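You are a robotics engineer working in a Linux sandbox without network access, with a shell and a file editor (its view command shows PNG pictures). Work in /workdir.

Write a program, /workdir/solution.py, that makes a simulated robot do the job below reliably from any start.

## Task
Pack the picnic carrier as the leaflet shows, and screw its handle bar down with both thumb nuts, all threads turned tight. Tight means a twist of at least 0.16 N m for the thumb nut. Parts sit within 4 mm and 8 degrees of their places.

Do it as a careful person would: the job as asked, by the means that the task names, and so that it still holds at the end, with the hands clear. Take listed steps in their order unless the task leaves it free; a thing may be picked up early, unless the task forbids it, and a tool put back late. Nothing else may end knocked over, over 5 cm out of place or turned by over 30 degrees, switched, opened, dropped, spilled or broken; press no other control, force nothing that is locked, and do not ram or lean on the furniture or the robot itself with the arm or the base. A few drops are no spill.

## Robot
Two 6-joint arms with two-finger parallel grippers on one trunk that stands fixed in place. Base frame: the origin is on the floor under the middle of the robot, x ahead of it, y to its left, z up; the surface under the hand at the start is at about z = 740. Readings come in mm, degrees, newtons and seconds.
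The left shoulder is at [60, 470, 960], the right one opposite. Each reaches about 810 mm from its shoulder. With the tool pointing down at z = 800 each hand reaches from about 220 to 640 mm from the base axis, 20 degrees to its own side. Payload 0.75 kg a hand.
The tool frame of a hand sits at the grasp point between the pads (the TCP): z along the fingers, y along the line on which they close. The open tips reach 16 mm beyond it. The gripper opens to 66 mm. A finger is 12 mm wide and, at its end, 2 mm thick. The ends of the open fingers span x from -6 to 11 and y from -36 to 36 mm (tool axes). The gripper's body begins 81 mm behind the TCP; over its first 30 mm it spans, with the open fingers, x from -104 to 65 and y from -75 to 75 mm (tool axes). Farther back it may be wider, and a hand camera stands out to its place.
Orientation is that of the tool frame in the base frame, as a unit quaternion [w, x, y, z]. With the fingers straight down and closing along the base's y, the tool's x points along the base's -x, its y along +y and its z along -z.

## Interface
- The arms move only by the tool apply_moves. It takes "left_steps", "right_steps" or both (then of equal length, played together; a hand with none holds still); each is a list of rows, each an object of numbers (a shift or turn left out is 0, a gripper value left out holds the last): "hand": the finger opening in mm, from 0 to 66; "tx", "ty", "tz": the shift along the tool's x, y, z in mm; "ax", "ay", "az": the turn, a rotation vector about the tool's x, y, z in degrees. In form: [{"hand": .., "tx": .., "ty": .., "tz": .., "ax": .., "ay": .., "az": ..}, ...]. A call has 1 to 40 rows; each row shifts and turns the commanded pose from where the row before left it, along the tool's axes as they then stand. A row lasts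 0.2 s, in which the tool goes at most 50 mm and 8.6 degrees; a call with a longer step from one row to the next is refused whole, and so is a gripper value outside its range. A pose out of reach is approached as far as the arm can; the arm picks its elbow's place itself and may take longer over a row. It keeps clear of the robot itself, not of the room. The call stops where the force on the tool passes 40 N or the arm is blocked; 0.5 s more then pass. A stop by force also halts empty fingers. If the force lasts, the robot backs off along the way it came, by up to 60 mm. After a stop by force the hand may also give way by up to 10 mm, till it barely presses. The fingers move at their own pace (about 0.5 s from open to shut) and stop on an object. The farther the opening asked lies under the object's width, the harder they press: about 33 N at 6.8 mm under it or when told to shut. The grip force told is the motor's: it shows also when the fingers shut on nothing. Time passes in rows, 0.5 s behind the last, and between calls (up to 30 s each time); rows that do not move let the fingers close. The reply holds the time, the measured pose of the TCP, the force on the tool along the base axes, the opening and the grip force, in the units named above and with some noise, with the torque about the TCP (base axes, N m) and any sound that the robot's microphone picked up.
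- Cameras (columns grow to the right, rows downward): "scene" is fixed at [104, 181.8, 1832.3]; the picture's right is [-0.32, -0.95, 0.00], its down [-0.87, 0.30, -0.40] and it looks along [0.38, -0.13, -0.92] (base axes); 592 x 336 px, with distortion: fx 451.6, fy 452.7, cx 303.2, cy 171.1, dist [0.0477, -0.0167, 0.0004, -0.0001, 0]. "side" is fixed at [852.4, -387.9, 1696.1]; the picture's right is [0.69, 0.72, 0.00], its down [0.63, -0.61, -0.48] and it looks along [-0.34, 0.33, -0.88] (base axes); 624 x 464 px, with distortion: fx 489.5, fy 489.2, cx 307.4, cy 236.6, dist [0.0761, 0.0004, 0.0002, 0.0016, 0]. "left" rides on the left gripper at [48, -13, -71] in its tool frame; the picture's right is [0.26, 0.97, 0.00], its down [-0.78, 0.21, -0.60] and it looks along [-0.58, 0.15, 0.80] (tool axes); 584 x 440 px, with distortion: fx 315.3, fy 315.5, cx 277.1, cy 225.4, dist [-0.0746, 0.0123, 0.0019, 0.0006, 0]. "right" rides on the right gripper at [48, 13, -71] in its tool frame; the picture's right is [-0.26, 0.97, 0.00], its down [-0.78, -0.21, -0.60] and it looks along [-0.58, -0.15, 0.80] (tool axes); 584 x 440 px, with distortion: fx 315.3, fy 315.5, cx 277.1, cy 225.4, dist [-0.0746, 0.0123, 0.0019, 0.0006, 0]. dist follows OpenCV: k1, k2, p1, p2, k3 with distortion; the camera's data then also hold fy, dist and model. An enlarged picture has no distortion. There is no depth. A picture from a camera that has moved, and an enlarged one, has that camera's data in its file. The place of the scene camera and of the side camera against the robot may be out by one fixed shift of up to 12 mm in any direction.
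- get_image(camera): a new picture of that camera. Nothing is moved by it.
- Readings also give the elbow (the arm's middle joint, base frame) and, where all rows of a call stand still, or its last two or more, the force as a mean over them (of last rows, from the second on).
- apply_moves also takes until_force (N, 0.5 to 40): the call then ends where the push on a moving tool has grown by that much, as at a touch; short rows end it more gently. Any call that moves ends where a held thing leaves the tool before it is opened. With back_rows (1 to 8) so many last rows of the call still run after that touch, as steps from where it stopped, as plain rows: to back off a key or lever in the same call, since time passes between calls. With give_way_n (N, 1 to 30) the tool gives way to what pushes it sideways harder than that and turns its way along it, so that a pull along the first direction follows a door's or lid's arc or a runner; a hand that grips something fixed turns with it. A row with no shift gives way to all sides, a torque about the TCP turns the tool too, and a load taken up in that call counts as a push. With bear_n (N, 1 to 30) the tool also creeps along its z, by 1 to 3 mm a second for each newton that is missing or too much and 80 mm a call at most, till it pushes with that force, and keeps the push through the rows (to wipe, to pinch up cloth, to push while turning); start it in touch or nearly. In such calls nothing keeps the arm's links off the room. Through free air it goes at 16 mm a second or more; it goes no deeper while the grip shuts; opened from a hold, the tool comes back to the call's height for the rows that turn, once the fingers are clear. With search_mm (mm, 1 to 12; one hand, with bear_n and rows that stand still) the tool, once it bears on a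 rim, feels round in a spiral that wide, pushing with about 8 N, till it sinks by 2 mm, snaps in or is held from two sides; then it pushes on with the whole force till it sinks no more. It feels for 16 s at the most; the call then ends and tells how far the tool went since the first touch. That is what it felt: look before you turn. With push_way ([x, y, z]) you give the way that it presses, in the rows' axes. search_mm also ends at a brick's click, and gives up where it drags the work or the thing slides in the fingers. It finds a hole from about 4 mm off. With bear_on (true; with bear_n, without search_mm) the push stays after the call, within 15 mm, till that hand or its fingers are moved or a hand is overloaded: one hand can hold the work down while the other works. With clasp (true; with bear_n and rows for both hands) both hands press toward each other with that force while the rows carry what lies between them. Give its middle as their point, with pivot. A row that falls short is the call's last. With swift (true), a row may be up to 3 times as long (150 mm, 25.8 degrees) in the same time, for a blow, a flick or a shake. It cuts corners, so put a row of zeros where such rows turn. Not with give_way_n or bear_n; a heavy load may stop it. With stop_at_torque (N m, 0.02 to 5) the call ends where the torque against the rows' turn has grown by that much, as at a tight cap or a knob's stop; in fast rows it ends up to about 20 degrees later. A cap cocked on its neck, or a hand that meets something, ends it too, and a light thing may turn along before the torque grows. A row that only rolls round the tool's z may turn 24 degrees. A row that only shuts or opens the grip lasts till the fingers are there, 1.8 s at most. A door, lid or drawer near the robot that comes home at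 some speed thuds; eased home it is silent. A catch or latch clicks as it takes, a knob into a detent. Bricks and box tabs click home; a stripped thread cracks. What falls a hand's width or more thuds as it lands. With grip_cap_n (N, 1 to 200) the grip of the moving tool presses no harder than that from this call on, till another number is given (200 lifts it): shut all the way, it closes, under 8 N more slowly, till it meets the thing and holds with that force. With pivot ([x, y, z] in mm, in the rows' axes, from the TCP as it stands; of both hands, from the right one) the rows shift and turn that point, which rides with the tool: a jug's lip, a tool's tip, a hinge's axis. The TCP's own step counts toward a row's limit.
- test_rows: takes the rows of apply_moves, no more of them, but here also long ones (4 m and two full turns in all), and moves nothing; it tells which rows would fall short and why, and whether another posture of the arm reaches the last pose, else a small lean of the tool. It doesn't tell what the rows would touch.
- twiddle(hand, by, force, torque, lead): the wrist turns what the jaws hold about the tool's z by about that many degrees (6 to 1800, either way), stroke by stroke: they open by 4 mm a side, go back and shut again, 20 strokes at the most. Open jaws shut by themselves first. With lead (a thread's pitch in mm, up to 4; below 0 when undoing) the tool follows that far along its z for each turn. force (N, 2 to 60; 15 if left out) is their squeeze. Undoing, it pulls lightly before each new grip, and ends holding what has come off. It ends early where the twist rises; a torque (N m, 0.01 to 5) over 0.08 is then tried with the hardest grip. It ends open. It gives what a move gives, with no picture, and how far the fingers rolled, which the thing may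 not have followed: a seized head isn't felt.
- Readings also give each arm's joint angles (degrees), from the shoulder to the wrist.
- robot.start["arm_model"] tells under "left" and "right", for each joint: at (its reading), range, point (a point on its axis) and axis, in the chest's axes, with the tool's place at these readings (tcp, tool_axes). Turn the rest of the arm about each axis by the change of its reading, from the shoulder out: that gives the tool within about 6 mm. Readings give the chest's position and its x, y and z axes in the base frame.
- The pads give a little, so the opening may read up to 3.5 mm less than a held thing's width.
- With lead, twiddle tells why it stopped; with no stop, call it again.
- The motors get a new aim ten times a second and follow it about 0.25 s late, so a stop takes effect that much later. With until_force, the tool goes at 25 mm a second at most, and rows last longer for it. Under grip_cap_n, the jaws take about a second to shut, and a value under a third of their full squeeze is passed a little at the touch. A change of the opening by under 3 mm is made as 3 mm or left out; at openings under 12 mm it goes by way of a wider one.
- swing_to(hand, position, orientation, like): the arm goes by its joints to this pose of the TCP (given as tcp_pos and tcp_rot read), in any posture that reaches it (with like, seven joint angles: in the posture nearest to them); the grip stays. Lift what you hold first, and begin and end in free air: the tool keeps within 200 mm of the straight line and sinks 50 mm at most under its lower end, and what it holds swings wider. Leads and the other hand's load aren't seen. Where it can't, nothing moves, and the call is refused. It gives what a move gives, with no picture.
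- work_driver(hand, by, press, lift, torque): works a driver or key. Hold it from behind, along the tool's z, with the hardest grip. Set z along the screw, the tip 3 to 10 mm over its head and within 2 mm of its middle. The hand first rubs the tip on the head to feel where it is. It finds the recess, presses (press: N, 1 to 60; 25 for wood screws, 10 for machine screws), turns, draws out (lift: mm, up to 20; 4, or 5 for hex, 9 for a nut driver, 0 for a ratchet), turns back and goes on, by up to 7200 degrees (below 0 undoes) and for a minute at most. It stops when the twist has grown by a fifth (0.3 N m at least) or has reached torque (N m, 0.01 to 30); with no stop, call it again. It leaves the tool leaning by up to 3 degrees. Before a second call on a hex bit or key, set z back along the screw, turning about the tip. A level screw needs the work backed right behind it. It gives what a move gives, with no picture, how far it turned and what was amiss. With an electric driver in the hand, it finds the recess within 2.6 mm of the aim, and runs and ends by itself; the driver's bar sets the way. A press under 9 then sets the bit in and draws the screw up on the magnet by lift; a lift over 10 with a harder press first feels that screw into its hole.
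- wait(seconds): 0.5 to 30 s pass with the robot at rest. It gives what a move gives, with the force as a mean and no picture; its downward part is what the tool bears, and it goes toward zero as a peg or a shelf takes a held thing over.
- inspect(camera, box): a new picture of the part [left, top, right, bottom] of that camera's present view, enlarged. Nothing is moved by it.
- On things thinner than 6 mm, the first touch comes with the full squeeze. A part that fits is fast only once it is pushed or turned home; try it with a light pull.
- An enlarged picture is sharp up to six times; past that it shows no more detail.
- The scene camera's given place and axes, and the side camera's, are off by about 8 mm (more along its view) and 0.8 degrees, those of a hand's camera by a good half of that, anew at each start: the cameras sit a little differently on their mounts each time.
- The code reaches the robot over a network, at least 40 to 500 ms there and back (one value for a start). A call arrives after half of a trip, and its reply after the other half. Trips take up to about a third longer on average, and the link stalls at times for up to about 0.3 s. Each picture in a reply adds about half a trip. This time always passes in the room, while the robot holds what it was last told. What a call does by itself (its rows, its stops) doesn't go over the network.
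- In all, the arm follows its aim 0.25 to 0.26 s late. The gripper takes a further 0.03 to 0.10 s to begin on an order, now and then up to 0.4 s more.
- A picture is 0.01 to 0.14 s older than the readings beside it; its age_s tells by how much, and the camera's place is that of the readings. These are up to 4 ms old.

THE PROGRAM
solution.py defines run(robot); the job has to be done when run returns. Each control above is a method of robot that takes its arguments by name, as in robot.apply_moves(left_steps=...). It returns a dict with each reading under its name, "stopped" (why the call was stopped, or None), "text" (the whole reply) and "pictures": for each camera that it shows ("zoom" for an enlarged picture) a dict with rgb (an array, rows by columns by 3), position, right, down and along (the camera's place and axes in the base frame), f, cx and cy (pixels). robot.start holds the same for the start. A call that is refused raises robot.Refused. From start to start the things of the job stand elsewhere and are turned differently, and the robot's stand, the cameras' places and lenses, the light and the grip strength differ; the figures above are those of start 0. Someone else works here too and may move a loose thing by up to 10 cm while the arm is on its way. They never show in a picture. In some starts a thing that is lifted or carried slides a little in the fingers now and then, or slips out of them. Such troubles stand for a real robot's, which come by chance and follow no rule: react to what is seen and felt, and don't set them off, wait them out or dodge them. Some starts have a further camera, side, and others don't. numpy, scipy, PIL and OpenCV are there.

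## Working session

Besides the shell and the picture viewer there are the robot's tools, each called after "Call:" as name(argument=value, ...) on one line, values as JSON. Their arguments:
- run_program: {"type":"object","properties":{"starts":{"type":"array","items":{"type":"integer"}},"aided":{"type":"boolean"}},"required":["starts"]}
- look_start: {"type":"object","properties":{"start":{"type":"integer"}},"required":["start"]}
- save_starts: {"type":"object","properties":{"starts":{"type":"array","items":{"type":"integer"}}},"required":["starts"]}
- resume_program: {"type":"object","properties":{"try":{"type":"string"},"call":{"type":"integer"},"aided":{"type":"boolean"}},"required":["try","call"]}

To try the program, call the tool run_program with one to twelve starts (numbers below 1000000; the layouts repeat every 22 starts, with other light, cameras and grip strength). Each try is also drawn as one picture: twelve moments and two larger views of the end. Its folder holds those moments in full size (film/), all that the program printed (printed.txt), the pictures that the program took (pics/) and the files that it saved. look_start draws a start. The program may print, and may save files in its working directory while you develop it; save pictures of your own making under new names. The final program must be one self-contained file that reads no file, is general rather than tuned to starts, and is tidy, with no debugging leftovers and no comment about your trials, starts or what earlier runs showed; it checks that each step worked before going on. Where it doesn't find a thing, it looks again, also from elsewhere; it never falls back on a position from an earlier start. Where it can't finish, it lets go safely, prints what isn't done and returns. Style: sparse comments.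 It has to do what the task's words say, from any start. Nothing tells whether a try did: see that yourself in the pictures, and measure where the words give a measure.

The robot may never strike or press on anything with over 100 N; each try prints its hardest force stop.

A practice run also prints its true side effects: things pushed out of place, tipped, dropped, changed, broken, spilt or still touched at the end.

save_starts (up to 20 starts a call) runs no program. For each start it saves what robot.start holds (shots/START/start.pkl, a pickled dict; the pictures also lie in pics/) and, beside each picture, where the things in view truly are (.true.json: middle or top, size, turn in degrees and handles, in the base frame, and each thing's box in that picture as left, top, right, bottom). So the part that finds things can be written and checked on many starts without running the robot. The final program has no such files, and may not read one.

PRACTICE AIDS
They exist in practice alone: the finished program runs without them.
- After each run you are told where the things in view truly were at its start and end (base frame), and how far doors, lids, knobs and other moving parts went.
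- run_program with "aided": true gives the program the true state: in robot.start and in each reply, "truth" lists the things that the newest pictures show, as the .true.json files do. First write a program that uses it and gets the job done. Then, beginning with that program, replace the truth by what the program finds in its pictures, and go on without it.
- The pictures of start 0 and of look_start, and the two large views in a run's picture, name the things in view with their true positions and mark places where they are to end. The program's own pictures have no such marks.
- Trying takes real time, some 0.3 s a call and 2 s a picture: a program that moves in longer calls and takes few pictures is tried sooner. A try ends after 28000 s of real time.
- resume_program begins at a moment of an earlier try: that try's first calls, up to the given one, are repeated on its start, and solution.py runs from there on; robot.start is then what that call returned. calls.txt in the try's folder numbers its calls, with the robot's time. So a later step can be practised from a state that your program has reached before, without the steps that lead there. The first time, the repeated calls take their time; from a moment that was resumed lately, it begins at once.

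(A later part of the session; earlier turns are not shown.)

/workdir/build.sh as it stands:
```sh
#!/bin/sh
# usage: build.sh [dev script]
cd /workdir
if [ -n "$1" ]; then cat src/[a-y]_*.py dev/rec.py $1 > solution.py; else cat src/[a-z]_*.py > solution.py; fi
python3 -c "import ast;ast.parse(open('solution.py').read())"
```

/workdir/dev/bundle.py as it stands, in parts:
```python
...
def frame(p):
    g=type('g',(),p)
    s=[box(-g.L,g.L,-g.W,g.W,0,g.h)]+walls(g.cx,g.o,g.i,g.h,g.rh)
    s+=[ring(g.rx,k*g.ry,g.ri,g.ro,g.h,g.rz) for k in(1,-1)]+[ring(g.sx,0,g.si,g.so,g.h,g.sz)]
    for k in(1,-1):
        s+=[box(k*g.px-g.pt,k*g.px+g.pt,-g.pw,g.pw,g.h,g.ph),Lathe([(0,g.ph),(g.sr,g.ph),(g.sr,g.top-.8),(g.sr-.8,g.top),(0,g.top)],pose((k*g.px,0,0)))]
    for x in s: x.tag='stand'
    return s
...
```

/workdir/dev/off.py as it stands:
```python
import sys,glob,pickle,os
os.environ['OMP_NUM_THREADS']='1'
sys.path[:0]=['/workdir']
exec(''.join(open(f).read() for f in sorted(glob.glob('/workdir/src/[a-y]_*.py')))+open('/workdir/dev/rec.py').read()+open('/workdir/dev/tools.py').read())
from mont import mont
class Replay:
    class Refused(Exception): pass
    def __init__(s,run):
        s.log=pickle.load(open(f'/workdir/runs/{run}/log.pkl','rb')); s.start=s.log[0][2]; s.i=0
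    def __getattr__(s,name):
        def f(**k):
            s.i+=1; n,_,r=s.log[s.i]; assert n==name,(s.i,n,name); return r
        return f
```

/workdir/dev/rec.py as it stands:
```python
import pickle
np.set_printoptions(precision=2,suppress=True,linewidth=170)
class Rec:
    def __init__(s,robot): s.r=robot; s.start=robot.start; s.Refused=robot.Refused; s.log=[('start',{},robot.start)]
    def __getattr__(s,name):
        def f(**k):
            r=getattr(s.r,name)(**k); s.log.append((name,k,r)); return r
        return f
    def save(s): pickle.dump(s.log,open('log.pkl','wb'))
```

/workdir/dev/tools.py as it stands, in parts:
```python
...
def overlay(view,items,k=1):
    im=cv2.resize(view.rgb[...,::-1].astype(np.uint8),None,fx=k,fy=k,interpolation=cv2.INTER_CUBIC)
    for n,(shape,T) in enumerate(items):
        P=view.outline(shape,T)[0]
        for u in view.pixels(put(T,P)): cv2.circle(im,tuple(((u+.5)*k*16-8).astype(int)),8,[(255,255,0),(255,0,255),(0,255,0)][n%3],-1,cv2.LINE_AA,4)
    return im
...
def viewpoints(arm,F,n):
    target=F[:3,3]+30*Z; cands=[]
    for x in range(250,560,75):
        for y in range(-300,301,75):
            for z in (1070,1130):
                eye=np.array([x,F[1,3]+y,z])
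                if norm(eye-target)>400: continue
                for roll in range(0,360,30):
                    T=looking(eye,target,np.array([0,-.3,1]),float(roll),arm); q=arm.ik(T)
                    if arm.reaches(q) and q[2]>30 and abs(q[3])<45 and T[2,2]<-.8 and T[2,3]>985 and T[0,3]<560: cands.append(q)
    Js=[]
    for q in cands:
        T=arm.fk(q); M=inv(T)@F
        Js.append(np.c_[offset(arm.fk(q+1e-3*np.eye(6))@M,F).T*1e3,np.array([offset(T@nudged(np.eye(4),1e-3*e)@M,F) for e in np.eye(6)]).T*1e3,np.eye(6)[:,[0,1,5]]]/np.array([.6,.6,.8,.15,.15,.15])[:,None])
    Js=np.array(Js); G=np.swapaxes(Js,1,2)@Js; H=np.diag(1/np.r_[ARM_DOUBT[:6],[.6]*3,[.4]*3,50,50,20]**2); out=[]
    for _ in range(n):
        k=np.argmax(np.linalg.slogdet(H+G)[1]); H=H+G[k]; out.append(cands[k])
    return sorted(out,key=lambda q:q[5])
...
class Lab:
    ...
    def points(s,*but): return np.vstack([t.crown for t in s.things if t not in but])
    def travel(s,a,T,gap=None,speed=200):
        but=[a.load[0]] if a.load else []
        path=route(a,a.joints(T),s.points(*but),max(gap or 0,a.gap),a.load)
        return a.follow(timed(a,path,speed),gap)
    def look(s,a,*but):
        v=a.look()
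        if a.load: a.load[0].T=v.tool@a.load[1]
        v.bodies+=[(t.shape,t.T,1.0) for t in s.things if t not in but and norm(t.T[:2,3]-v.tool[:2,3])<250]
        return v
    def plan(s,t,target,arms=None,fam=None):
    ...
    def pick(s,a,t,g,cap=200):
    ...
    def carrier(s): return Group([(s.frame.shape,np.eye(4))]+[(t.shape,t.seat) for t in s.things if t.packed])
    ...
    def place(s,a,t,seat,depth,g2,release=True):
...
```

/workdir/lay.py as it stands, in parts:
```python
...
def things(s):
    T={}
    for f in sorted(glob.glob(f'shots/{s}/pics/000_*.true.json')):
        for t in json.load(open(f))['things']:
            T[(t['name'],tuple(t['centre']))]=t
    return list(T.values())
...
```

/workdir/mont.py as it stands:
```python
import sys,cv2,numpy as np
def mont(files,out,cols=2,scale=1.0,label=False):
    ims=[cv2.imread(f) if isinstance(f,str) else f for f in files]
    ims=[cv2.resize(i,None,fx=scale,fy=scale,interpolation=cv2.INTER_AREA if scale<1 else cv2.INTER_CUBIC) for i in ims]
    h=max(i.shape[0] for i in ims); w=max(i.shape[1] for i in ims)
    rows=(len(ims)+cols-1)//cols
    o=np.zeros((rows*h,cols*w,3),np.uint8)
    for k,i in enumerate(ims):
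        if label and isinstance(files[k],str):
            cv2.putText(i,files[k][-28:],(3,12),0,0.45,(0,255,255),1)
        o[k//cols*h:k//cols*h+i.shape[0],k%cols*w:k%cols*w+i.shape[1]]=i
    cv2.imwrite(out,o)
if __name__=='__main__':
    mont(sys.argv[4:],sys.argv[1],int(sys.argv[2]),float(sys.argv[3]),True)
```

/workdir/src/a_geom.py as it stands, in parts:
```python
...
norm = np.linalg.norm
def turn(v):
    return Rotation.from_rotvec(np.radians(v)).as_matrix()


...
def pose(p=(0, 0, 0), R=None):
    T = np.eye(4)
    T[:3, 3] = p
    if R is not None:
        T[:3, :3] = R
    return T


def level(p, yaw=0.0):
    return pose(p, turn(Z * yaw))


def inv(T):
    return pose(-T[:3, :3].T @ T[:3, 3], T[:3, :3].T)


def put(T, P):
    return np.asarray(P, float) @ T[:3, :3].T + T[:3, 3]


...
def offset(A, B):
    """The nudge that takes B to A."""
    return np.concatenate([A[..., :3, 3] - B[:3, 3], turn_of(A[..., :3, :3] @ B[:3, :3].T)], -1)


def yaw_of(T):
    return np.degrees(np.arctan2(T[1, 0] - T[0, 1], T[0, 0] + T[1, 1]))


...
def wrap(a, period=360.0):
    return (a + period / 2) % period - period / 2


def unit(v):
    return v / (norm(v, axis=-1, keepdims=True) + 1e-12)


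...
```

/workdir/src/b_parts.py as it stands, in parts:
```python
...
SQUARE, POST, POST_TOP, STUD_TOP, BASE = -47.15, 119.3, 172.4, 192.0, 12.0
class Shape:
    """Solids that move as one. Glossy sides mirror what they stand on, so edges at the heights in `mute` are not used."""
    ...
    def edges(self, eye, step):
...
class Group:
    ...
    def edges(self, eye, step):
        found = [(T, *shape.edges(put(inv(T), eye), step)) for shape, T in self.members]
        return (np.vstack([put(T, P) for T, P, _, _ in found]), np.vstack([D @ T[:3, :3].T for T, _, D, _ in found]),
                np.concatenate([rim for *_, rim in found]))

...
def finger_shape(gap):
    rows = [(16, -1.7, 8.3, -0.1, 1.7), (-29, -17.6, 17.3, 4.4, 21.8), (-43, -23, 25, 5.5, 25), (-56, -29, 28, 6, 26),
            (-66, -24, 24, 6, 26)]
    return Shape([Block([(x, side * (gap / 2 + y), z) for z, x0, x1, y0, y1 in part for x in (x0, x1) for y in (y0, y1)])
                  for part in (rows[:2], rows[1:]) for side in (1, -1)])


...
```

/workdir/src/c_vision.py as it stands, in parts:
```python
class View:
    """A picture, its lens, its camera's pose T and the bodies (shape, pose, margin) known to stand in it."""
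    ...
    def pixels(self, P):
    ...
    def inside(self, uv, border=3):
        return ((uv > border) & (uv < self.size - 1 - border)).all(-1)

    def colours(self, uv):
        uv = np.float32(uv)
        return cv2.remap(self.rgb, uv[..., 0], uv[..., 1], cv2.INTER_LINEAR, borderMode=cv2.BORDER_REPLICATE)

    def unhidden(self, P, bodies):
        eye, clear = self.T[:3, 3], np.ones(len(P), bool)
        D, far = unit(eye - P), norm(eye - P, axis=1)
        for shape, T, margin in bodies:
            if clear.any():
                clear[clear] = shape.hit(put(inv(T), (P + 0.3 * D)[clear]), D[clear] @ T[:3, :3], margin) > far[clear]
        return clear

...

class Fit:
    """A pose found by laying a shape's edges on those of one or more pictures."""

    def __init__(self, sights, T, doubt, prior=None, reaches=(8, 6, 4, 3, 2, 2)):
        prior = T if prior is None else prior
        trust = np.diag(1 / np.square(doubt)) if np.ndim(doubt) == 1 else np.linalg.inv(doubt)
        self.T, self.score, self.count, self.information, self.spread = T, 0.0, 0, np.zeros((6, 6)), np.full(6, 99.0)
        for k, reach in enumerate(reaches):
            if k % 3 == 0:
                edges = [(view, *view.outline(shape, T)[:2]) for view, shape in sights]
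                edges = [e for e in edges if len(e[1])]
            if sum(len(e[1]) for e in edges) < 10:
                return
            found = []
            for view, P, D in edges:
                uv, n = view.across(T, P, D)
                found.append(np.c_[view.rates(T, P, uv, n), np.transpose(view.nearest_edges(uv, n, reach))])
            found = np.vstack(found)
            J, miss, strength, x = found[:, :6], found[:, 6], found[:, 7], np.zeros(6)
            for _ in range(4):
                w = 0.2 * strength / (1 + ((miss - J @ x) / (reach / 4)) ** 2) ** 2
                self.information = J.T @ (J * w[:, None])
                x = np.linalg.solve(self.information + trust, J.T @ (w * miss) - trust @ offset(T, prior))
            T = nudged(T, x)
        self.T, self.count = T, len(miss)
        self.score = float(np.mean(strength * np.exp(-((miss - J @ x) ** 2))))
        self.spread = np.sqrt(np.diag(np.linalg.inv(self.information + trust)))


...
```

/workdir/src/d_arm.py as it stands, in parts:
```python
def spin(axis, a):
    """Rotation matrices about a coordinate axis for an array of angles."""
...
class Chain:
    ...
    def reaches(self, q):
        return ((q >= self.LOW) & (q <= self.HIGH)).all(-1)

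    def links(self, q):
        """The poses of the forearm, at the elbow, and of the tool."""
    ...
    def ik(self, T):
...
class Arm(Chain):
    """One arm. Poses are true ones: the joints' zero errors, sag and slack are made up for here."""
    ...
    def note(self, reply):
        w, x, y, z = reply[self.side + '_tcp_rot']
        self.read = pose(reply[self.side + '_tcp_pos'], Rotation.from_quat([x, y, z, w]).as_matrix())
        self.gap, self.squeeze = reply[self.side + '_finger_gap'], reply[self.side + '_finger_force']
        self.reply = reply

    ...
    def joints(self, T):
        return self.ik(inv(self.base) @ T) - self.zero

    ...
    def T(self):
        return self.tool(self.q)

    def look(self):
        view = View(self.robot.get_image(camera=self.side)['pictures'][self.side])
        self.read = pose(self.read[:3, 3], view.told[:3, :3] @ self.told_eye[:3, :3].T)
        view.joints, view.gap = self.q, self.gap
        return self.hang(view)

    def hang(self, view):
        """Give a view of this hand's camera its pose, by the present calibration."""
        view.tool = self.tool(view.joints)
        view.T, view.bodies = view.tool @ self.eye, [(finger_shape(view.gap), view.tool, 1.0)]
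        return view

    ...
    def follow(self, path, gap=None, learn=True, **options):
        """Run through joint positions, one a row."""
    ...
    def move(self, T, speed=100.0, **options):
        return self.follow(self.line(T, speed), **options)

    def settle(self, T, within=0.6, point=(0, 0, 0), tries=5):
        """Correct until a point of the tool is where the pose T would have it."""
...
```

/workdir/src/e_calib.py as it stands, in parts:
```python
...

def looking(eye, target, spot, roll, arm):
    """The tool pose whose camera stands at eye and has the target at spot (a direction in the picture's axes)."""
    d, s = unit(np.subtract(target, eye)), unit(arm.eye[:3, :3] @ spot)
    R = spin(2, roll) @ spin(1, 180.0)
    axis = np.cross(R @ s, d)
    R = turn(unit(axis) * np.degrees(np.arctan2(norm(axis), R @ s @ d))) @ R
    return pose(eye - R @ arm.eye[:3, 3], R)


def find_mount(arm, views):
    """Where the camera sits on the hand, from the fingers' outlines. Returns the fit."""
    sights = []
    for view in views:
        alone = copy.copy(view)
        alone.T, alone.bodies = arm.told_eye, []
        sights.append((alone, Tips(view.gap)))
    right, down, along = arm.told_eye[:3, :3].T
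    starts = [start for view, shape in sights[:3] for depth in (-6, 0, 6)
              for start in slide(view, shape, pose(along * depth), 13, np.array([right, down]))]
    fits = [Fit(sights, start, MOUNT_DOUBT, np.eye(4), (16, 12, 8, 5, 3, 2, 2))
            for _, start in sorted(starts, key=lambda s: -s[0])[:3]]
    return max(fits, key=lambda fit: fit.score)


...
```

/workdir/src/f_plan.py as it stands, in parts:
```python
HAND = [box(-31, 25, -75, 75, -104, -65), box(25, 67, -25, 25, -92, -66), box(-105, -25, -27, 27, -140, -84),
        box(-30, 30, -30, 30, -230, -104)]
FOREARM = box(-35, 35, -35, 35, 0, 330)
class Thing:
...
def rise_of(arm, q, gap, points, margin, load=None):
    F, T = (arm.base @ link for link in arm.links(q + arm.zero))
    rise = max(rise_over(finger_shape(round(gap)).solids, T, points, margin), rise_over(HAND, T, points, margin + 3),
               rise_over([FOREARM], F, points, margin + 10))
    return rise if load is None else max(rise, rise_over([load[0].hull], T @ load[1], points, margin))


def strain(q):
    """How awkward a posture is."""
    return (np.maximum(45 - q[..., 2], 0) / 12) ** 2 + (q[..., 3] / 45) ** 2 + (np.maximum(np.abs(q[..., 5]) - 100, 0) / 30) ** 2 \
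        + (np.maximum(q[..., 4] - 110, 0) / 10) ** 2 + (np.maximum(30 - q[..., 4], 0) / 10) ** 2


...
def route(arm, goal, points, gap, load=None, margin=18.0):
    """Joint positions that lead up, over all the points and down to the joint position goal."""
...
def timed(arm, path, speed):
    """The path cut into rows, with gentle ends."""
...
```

View /tmp/m.png

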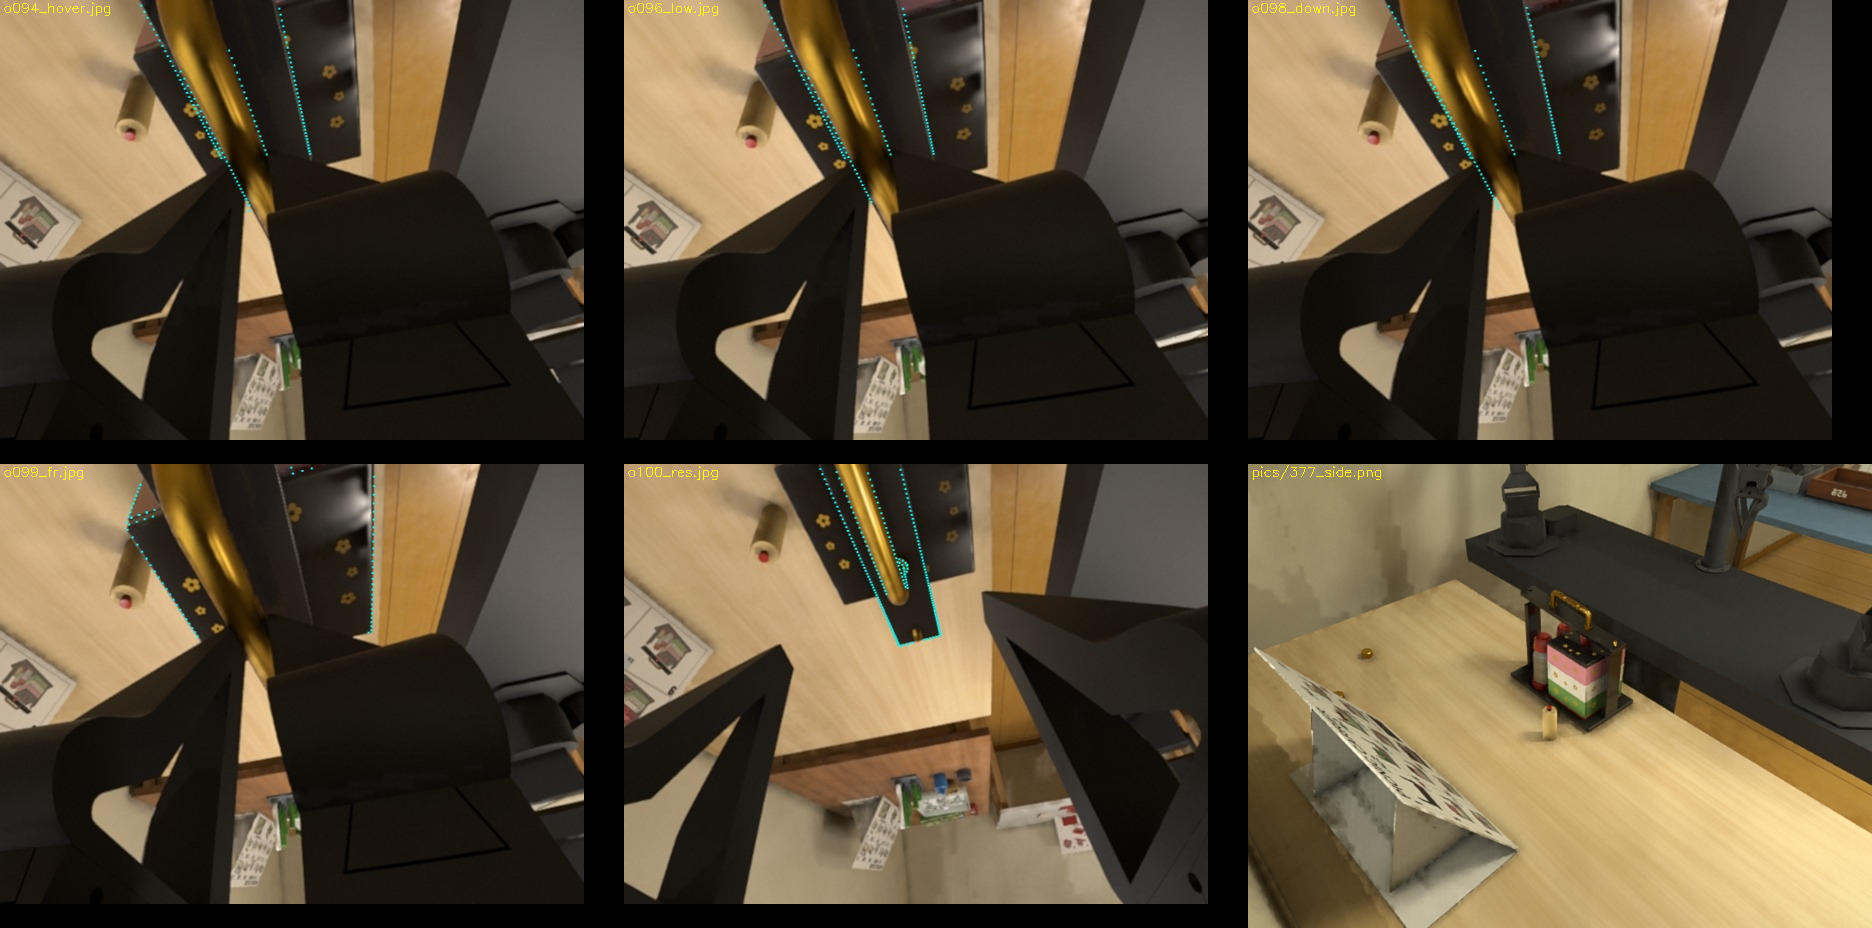

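```bash
cd /workdir && cat > dev/mkstate.py <<'EOF'
exec(open('/workdir/dev/off.py').read())
os.chdir('/tmp')
robot=Replay('016_start15')
shot=lambda *a,**k:None
import io,contextlib
with contextlib.redirect_stdout(io.StringIO()):
    L=Lab(robot,5)
    for i,p,depth in ((1,(SQUARE,0,14),5),(4,(SQUARE,0,22),38),(2,(SQUARE,0,56),5),(3,(SQUARE,0,98),5),(5,(SQUARE,0,140),4.5),(10,(91,0,12),17.3),(6,(47,-33.06,12),17.3),(8,(47,33.06,12),17.3),(7,(47,-33.06,105),24),(9,(47,33.06,105),24)):
        t=L.things[i]; seat=pose(p); c=L.plan(t,L.frame.T@seat)
        if c[0]==np.inf: continue
        a,g,g2=c[1:]
        while not L.pick(a,t,g,15 if t.kind=='cup' else 200): a,g,g2=L.plan(t,L.frame.T@seat,[a])[1:]
        L.place(a,t,seat,depth,g2)
        L.travel(a,pose([170,np.sign(a.shoulder[1])*250,1130],spin(2,-np.sign(a.shoulder[1])*63.)@spin(1,180.)))
print(robot.i)
st=dict(arms=[{k:v for k,v in a.__dict__.items() if k not in('robot','reply')} for a in L.arms],things=[(t.name,t.kind,t.T,t.packed,getattr(t,'seat',None)) for t in L.things])
pickle.dump(st,open('/workdir/dev/st016.pkl','wb'))
for t in L.things: print(t.name,t.T[:3,3],round(yaw_of(t.T),1),t.packed and t.seat[:3,3])
EOF
time python3 dev/mkstate.py; sed -n 300,312p runs/016_start15/calls.txt; head -3 runs/016_start15/calls.txt
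```

```text
301
carrier frame [348.59  38.82 740.59] -89.6 False
green tier [347.91  85.81 755.05] -179.9 [-47.02  -0.34  14.38]
white tier [349.21  85.7  796.95] -89.9 [-46.97   0.95  56.27]
pink tier [348.73  85.4  839.02] -179.7 [-46.75   0.45  98.35]
cross divider [349.09  86.63 763.47] -90.4 [-47.84   0.85  22.79]
tier lid [348.5   84.79 881.43] -89.4 [-46.21   0.2  140.75]
sake flask [316.52  -7.48 755.8 ] -105.1 [ 46.04 -32.41  15.28]
sake cup [317.94  -7.37 850.5 ] 45.7 [ 45.77 -31.03 109.98]
sake flask [382.47  -7.29 754.22] -179.6 [46.33 33.54 13.73]
sake cup [382.23  -6.45 850.72] -43.7 [ 45.32  33.27 110.23]
spice shaker [481. 118. 740.] 58.0 False
handle bar [ 409. -443.  740.] 47.0 False
thumb nut [ 742. -277.  740.] 45.0 False
thumb nut [ 622. -385.  740.] -4.0 False
300 407.5 s get_image
301 412.3 s apply_moves
302 417.4 s apply_moves
303 417.5 s get_image
304 417.7 s get_image
305 419.5 s apply_moves
306 421.1 s apply_moves
307 422.4 s apply_moves
308 423.4 s apply_moves
309 423.5 s get_image
310 425.1 s apply_moves
311 425.2 s get_image
312 430.2 s apply_moves
1 1.8 s swing_to
2 3.2 s swing_to
3 5.3 s swing_to
real	0m13.344s
user	0m12.911s
sys	0m0.291s
```

```bash
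cd /workdir && python3 - <<'EOF'
import pickle,numpy as np,glob
np.set_printoptions(precision=4,suppress=True,linewidth=170)
for run in ('007_start10',):
    log=pickle.load(open(f'runs/{run}/log.pkl','rb'))
    n=0
    for name,k,r in log:
        if name in('inspect',) or (name=='get_image' and n<1):
            for c,p in r['pictures'].items():
                print(name,k,c,p['rgb'].shape,{a:(np.round(b,4).tolist() if not isinstance(b,str) else b) for a,b in p.items() if a!='rgb'})
            n+=1
            if n>4: break
EOF
python3 - <<'EOF'
import json,glob
for s in list(range(20)):
    t=json.load(open(f'/workdir/shots/{s}/pics/000_scene.true.json'))['things']
    b=[x['box'] for x in t if x['name']!='leaflet']
    print(s,len(t),min(x[0] for x in b),min(x[1] for x in b),max(x[2] for x in b),max(x[3] for x in b),end=' | ')
EOF
```

```text
get_image {'camera': 'scene'} scene (336, 592, 3) {'position': [202.0, 124.9, 1914.4], 'right': [-0.3653, -0.9309, 0.0], 'down': [-0.902, 0.3539, -0.2473], 'along': [0.2302, -0.0903, -0.9689], 'f': 430.8, 'cx': 303.2, 'cy': 171.1, 'fy': 431.9, 'dist': [0.0477, -0.0167, 0.0004, -0.0001, 0.0], 'model': 'radial', 'age_s': 0.029}
inspect {'camera': 'scene', 'box': [162, 116, 414, 259]} zoom (335, 592, 3) {'position': [202.0, 124.9, 1914.4], 'right': [-0.3653, -0.9309, 0.0], 'down': [-0.902, 0.3539, -0.2473], 'along': [0.2302, -0.0903, -0.9689], 'f': 1012.4, 'cx': 331.2, 'cy': 129.0, 'age_s': 0.036}
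inspect {'camera': 'scene', 'box': [75, 146, 177, 204]} zoom (335, 592, 3) {'position': [202.0, 124.9, 1914.4], 'right': [-0.3653, -0.9309, 0.0], 'down': [-0.902, 0.3539, -0.2473], 'along': [0.2302, -0.0903, -0.9689], 'f': 2502.3, 'cx': 1315.8, 'cy': 145.0, 'age_s': 0.039}
inspect {'camera': 'scene', 'box': [76, 240, 183, 301]} zoom (335, 592, 3) {'position': [202.0, 124.9, 1914.4], 'right': [-0.3653, -0.9309, 0.0], 'down': [-0.902, 0.3539, -0.2473], 'along': [0.2302, -0.0903, -0.9689], 'f': 2371.7, 'cx': 1241.7, 'cy': -373.2, 'age_s': 0.022}
inspect {'camera': 'scene', 'box': [133, 135, 233, 193]} zoom (335, 592, 3) {'position': [202.0, 124.9, 1914.4], 'right': [-0.3653, -0.9309, 0.0], 'down': [-0.902, 0.3539, -0.2473], 'along': [0.2302, -0.0903, -0.9689], 'f': 2495.3, 'cx': 988.2, 'cy': 208.2, 'age_s': 0.021}
0 14 96 89 513 292 | Traceback (most recent call last):
  File "<stdin>", line 4, in <module>
KeyError: 'box'
```

```bash
cd /workdir && python3 - <<'EOF'
import json,glob
for s in list(range(20))+list(range(22,42)):
    t=json.load(open(f'/workdir/shots/{s}/pics/000_scene.true.json'))['things']
    b=[x['box'] for x in t if x['name']!='leaflet' and 'box' in x]
    print(s,len(t),len(b),min(x[0] for x in b),min(x[1] for x in b),max(x[2] for x in b),max(x[3] for x in b),end=' | ')
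print([x for x in json.load(open(f'/workdir/shots/1/pics/000_scene.true.json'))['things'] if 'box' not in x])
EOF
python3 - <<'EOF'
import re
p='/workdir/src/d_arm.py'; s=open(p).read()
s=s.replace('''    def look(self):
        view = View(self.robot.get_image(camera=self.side)['pictures'][self.side])
''','''    def look(self, box=None):
        view = photograph(self.robot, self.side, box)
''')
open(p,'w').write(s)
p='/workdir/src/c_vision.py'; s=open(p).read()
s=s.replace('''class Fit:
''','''def photograph(robot, camera, box=None):
    if box is None:
        return View(robot.get_image(camera=camera)['pictures'][camera])
    return View(robot.inspect(camera=camera, box=[int(b) for b in box])['pictures']['zoom'])


class Fit:
''')
s=s.replace('''    def colours(self, uv):''','''    def box_round(self, P):
        """A part of the picture, in its own proportions, that holds the points."""
        uv = self.pixels(P)
        size = self.size * np.clip((np.ptp(uv, axis=0) / self.size).max(), 1 / 6, 1)
        corner = np.clip((uv.min(0) + uv.max(0) - size) / 2, 0, self.size - size)
        return np.r_[corner, corner + size]

    def colours(self, uv):''')
open(p,'w').write(s)
p='/workdir/src/e_calib.py'; s=open(p).read()
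a=s.index('def looking'); b=s.index('def find_mount')
s=s[:a]+'''def looking(arm, eyes, target, spot=(0, -0.3, 1)):
    """Tool poses whose camera stands at one of the eyes and has the target at spot, a direction in the picture's axes."""
    rolls = spin(2, np.arange(0, 360, 20.0)) @ spin(1, 180.0)
    eyes, R = np.repeat(eyes, len(rolls), 0), np.tile(rolls, (len(eyes), 1, 1))
    have, want = R @ unit(arm.eye[:3, :3] @ spot), unit(target - eyes)
    T = np.tile(np.eye(4), (len(R), 1, 1))
    T[:, :3, :3] = turn(unit(np.cross(have, want)) * np.degrees(np.arccos((have * want).sum(1, keepdims=True).clip(-1, 1)))) @ R
    T[:, :3, 3] = eyes - T[:, :3, :3] @ arm.eye[:3, 3]
    return T


'''+s[b:]
open(p,'w').write(s)
p='/workdir/dev/tools.py'; s=open(p).read()
s=s.replace('''                for roll in range(0,360,30):
                    T=looking(eye,target,np.array([0,-.3,1]),float(roll),arm); q=arm.ik(T)
''','''                for T in looking(arm,eye[None],target):
                    q=arm.ik(T)
''')
open(p,'w').write(s)
EOF
cat > dev/state.py <<'EOF'
import base64,sys
print("import base64\nSTATE=pickle.loads(base64.b64decode(%r))"%base64.b64encode(open(sys.argv[1],'rb').read()).decode())
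EOF
cat > dev/y5.py <<'EOF'
def restore(robot):
    L=Lab.__new__(Lab); L.robot=robot; L.arms=[]
    for d in STATE['arms']:
        a=Arm.__new__(Arm); a.__dict__.update(d); a.robot=robot; L.arms.append(a)
    L.things=[]
    for n,k,T,p,seat in STATE['things']:
        t=Thing(n,k,T); t.packed=p; t.seat=seat; L.things.append(t)
    L.frame=L.things[0]; return L
def home(a): return pose([170,np.sign(a.shoulder[1])*250,1130],spin(2,-np.sign(a.shoulder[1])*63.)@spin(1,180.))
def arm_bodies(a):
    F,T=(a.base@l for l in a.links(a.q+a.zero))
    return [(finger_shape(a.gap),T,1.0),(Shape(HAND),T,2.0),(Shape([FOREARM]),F,5.)]
def arm_points(a):
    out=[put(T,sh.edges(np.array([300.,400,500]),10)[0]) for sh,T,_ in arm_bodies(a)]+[put(T,sh.edges(-np.array([300.,400,500]),10)[0]) for sh,T,_ in arm_bodies(a)]
    return np.vstack(out)
def watch(L,b,a,targets,n):
    bodies=arm_bodies(a)+[(t.shape,t.T,.5) for t in L.things]; points=np.vstack([L.points(),arm_points(a)])
    mid=targets.mean((0,1)); eyes=np.array([mid+r*(spin(2,float(az))@spin(1,-float(el))@X) for r in(230,290,350) for az in range(0,360,15) for el in(25,35,45,55,65)])
    Ts=looking(b,eyes,mid,(0,-.2,1)); q=b.joints(Ts); ok=b.reaches(q)&(strain(q)<2)&(Ts[:,2,2]<-.6); Ts,q=Ts[ok],q[ok]
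    v=copy.copy(L.lens); c=[]; P=targets.reshape(-1,3); cache={}
    for T,qq in zip(Ts,q):
        v.T=T@b.eye; key=tuple(v.T[:3,3].round())
        if key not in cache: cache[key]=v.unhidden(P,bodies)
        seen=cache[key]&v.inside(v.pixels(P),20)
        if seen.mean()<.3: continue
        seen&=v.unhidden(P,[(finger_shape(66),T,3.)])
        D=targets.mean(1)-v.T[:3,3]; w=seen.reshape(len(targets),-1).mean(1)**2*(250/norm(D,axis=1))**2/(1+strain(qq)/4); D=unit(D)
        c.append((w[:,None,None]*(np.eye(3)-D[:,:,None]*D[:,None,:]),qq))
    I=np.array([x[0] for x in c]); H=np.tile(np.eye(3)*.02,(len(targets),1,1)); out=[]; bad=np.zeros(len(c),bool)
    while len(out)<n:
        k=np.argmin(np.einsum('ntii->n',np.linalg.inv(H+I)[...,:2,:2])+1e9*bad); bad[k]=True
        if rise_of(b,c[k][1],66,points,25): continue
        H=H+I[k]; out.append(c[k][1])
    print('watch',len(Ts),len(c),[(b.tool(q)@b.eye)[:3,3].round() for q in out],np.sqrt(np.einsum('tii->ti',np.linalg.inv(H))))
    return out,points
def run(robot):
    robot=Rec(robot)
    try:
        L=restore(robot); b,a=L.arms; t=L.things[11]; seat=pose((0,0,POST_TOP)); L.lens=b.look()
        c=L.plan(t,L.frame.T@seat,[a]); g,g2=c[2:]; print(c[0],g.family)
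        L.pick(a,t,g)
        tool=L.frame.T@seat@g2.G; flip=round(wrap(yaw_of(tool@a.load[1])-yaw_of(L.frame.T))/180)*180
        goal=lambda up: L.frame.T@seat@level(Z*up,flip)@inv(a.load[1])
        L.travel(a,goal(40)); a.move(goal(26),40); a.settle(goal(26),.7,a.load[1][:3,3]); t.T=a.T@a.load[1]
        ring_=np.array([[5*np.cos(x),5*np.sin(x),0] for x in np.arange(4)*np.pi/2])
        targets=np.array([put(L.frame.T,np.vstack([ring_+[s*POST,0,z] for z in(POST_TOP+2,POST_TOP+38)])) for s in(1,-1)])
        t0=time.time(); qs,points=watch(L,b,a,targets,3); print(time.time()-t0)
        for q in qs:
            b.follow(timed(b,route(b,q,points,66),200),66); v=b.look(); shot('w',v,[(t.shape,t.T),(L.carrier(),L.frame.T)])
            for P in targets:
                z=b.look(v.box_round(np.vstack([P.mean(0)+d*32 for d in np.r_[np.eye(3),-np.eye(3)]]))); shot('z',z,[(t.shape,t.T),(L.carrier(),L.frame.T)])
        pickle.dump(dict(arms=[{k:v for k,v in x.__dict__.items() if k not in('robot','reply','load')} for x in L.arms],H=a.load[1],things=[(t.name,t.kind,t.T,t.packed,getattr(t,'seat',None)) for t in L.things]),open('st.pkl','wb'))
    finally: robot.save()
EOF
python3 dev/state.py dev/st016.pkl > /tmp/state.py && ./build.sh "dev/tools.py /tmp/state.py dev/y5.py"
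```

```text
0 14 14 96 89 513 292 | 1 14 12 133 98 448 268 | 2 14 14 106 89 486 329 | 3 14 14 195 54 355 298 | 4 15 14 192 55 426 325 | 5 14 14 133 63 449 291 | 6 14 14 243 84 375 315 | 7 14 14 122 62 479 211 | 8 14 13 97 86 520 273 | 9 15 14 124 66 470 203 | 10 14 14 88 78 463 295 | 11 14 14 167 87 498 295 | 12 14 13 108 101 507 279 | 13 14 14 168 74 447 291 | 14 14 14 169 56 450 291 | 15 14 14 122 42 457 299 | 16 14 13 125 43 458 301 | 17 14 14 215 63 401 316 | 18 14 14 110 97 495 293 | 19 14 14 129 38 471 223 | 22 14 14 204 51 406 326 | 23 14 14 214 42 412 301 | 24 14 14 168 80 493 293 | 25 14 14 160 68 446 244 | 26 15 14 92 108 515 315 | 27 14 14 274 43 408 291 | 28 14 14 222 59 398 315 | 29 14 14 123 86 469 220 | 30 14 14 152 83 419 307 | 31 14 14 137 28 422 299 | 32 14 13 98 79 464 293 | 33 15 14 239 79 369 305 | 34 14 14 149 64 449 333 | 35 14 14 111 83 494 274 | 36 14 14 125 53 488 295 | 37 14 13 121 43 515 251 | 38 14 14 90 66 527 262 | 39 14 14 156 54 368 292 | 40 14 14 123 93 490 291 | 41 14 13 112 62 492 247 | [{'name': 'spice shaker', 'centre': [393.0, -350.0, 780.0], 'size': [28.0, 28.0, 80.0], 'yaw': 159.0, 'tilt': 0, 'foot_top_z': [740.0, 820.0]}, {'name': 'thumb nut', 'centre': [364.0, -216.0, 748.0], 'size': [27.0, 27.0, 16.0], 'yaw': -22.0, 'tilt': 0, 'foot_top_z': [740.0, 756.0]}]
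```

Call:
resume_program(try="016_start15", call=301, aided=true)

```text
start 15: the program ran to its end; ended at 459 s after 28 calls; force stops 0; side effects: picnic bar is still touched; picture: runs/017_start15/film.png
truly, at the start (base frame, mm): carrier frame middle [352.0, 39.0, 836.0], turned -90.0 degrees; green tier middle [623.0, 435.0, 763.0], turned 158.0 degrees; white tier middle [369.0, 450.0, 763.0], turned -79.0 degrees; pink tier middle [469.0, 261.0, 763.0], turned -106.0 degrees; cross divider middle [367.0, -155.0, 755.0], turned -90.0 degrees; tier lid middle [319.0, 268.0, 754.0], turned -90.0 degrees; sake flask middle [504.0, -82.0, 798.0], turned 88.0 degrees; sake cup middle [510.0, -199.0, 754.0], turned 10.0 degrees; sake flask middle [597.0, 140.0, 798.0], turned 125.0 degrees; sake cup middle [376.0, -267.0, 754.0], turned -105.0 degrees; spice shaker middle [481.0, 118.0, 780.0], turned 58.0 degrees; handle bar middle [409.0, -443.0, 765.0], turned 47.0 degrees; thumb nut middle [742.0, -277.0, 748.0], turned 45.0 degrees; thumb nut middle [622.0, -385.0, 748.0], turned -4.0 degrees
truly, at the end (base frame, mm): carrier frame middle [352.0, 39.0, 836.0], turned -90.0 degrees; green tier middle [352.0, 86.0, 778.0], turned -180.0 degrees; white tier middle [352.0, 85.0, 820.0], turned -90.0 degrees; pink tier middle [352.0, 85.0, 862.0], turned 180.0 degrees; cross divider middle [353.0, 87.0, 778.0], turned -91.0 degrees; tier lid middle [352.0, 85.0, 895.0], turned -90.0 degrees; sake flask middle [319.0, -8.0, 812.0], turned -105.0 degrees; sake cup middle [321.0, -7.0, 864.0], turned 48.0 degrees; sake flask middle [385.0, -9.0, 812.0], turned -180.0 degrees; sake cup middle [385.0, -7.0, 864.0], turned -43.0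 degrees; spice shaker middle [481.0, 118.0, 780.0], turned 58.0 degrees; handle bar middle [349.0, 39.0, 962.0], turned 91.0 degrees; thumb nut middle [742.0, -277.0, 748.0], turned 45.0 degrees; thumb nut middle [622.0, -385.0, 748.0], turned -4.0 degrees; leaflet middle [794.0, 73.0, 873.0], turned -87.0 degrees
3.2099467129984203 (0, -20)
handle bar seen 0.66 [-1.47 -1.51 -0.03 -0.    0.    0.45] [0.65 0.6  0.53 0.14 0.14 0.17]
  grip 10.1 30.0 [ 0.21 -0.2   1.25 -0.1  -0.19  0.24] None
   shut held 0.55 [-0.   -0.77 -0.07  0.71  0.03 -0.12] spread [0.69 0.7  0.45 0.65 0.69 0.38] gap 10.1 tilt 0.6 z 0.1
   lift held 0.61 [-0.02 -0.14 -0.02  0.17 -0.01 -0.07] spread [0.68 0.71 0.44 0.66 0.68 0.4 ] gap 10.1 tilt 0.8 z 25.0
watch 1295 711 [array([ 349.,  205., 1171.]), array([ 151.,  -15., 1138.]), array([ 480.,  266., 1056.])] [[1.47 1.44 1.65]
 [1.08 1.02 1.15]]
0.7079579830169678
```

```bash
cd /workdir/runs/017_start15; python3 ../../mont.py /tmp/m.png 3 1 o00[4-9]*.jpg o01*.jpg
```

```text
(no output)
```

View /tmp/m.png

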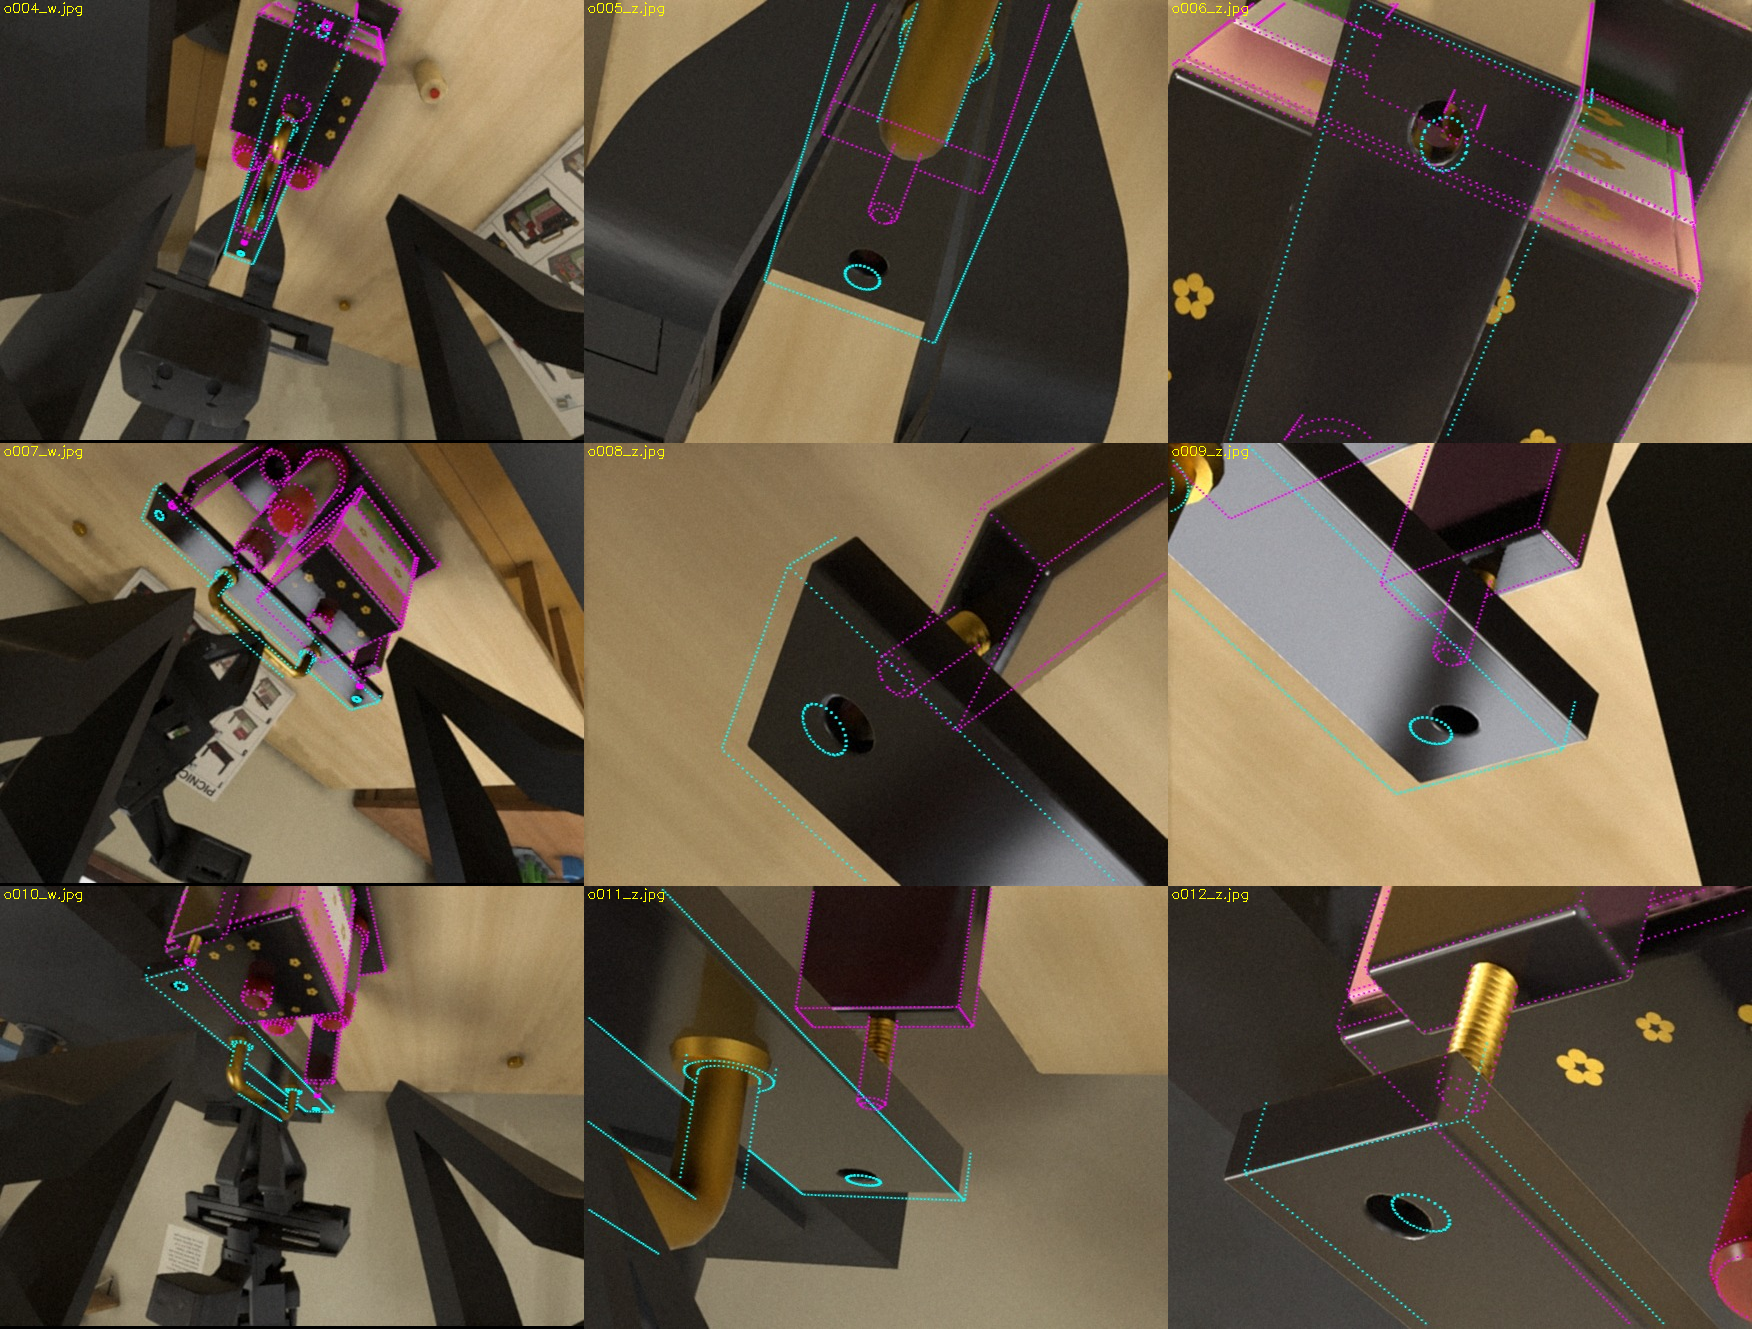

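```bash
cd /workdir && cat > dev/m1.py <<'EOF'
exec(open('/workdir/dev/off.py').read())
run='017_start15'
STATE=pickle.load(open(f'/workdir/runs/{run}/st.pkl','rb'))
exec(open('/workdir/dev/y5.py').read())
log=pickle.load(open(f'/workdir/runs/{run}/log.pkl','rb')); os.chdir('/tmp')
L=restore(None); b,a=L.arms; t=L.things[11]; a.load=(t,STATE['H'])
groups=[]
for n,k,r in log:
    if n=='apply_moves' and 'left_steps' in k: b.note(r); groups.append([])
    if n in('get_image','inspect') and k['camera']=='left' and groups:
        v=View(list(r['pictures'].values())[0]); b.read=pose(b.read[:3,3],v.told[:3,:3]@b.told_eye[:3,:3].T); v.joints,v.gap=b.q,b.gap; groups[-1].append(b.hang(v))
groups=[g for g in groups if g]; F=L.frame.T; B=t.T; S=L.frame.shape
base={id(v):v.bodies+arm_bodies(a)+[(x.shape,x.T,1.) for x in L.things if x.packed] for g in groups for v in g}
for rnd,(m,re1,re2) in enumerate([(4,(16,12,8,6,4,3),(30,24,16,12,8,6)),(1.5,(8,6,4,3,3,3),(8,6,4,3,3,3))]):
    for g in groups:
        for v in g: v.bodies=base[id(v)]+[(t.shape,B,m)]
        f=Fit([(v,S) for v in g],F,np.array([3,3,3,.4,.4,.4]),None,re1); print(round(f.score,2),f.count,offset(f.T,F),f.spread)
        for v in g: v.T=F@inv(f.T)@v.T; v.bodies=base[id(v)]+[(S,F,1.)]
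    f=Fit([(v,t.shape) for g in groups for v in g],B,np.array([3,3,3,2,2,2]),t.T,re2); B=f.T; print('bar',round(f.score,2),f.count,offset(B,t.T),f.spread)
    print('holes',put(inv(F)@B,[[POST,0,0],[-POST,0,0]]).ravel())
    for sub in ((0,1),(0,2),(1,2),(0,),(1,),(2,)):
        f=Fit([(v,t.shape) for i in sub for v in groups[i]],B,np.array([3,3,3,2,2,2]),t.T,(6,4,3)); print(sub,put(inv(F)@f.T,[[POST,0,0],[-POST,0,0]]).ravel(),f.spread)
mont([overlay(v,[(t.shape,B),(S,F)]) for g in groups for v in g],'/tmp/m.png',3)
EOF
time python3 dev/m1.py
```

```text
Traceback (most recent call last):
  File "/workdir/dev/m1.py", line 5, in <module>
    log=pickle.load(open(f'/workdir/runs/{run}/log.pkl','rb')); os.chdir('/tmp')
                    ~~~~^^^^^^^^^^^^^^^^^^^^^^^^^^^^^^^^^^^^^
FileNotFoundError: [Errno 2] No such file or directory: '/workdir/runs/<function run at 0x7f8b077a80e0>/log.pkl'

real	0m0.366s
user	0m0.295s
sys	0m0.045s
```

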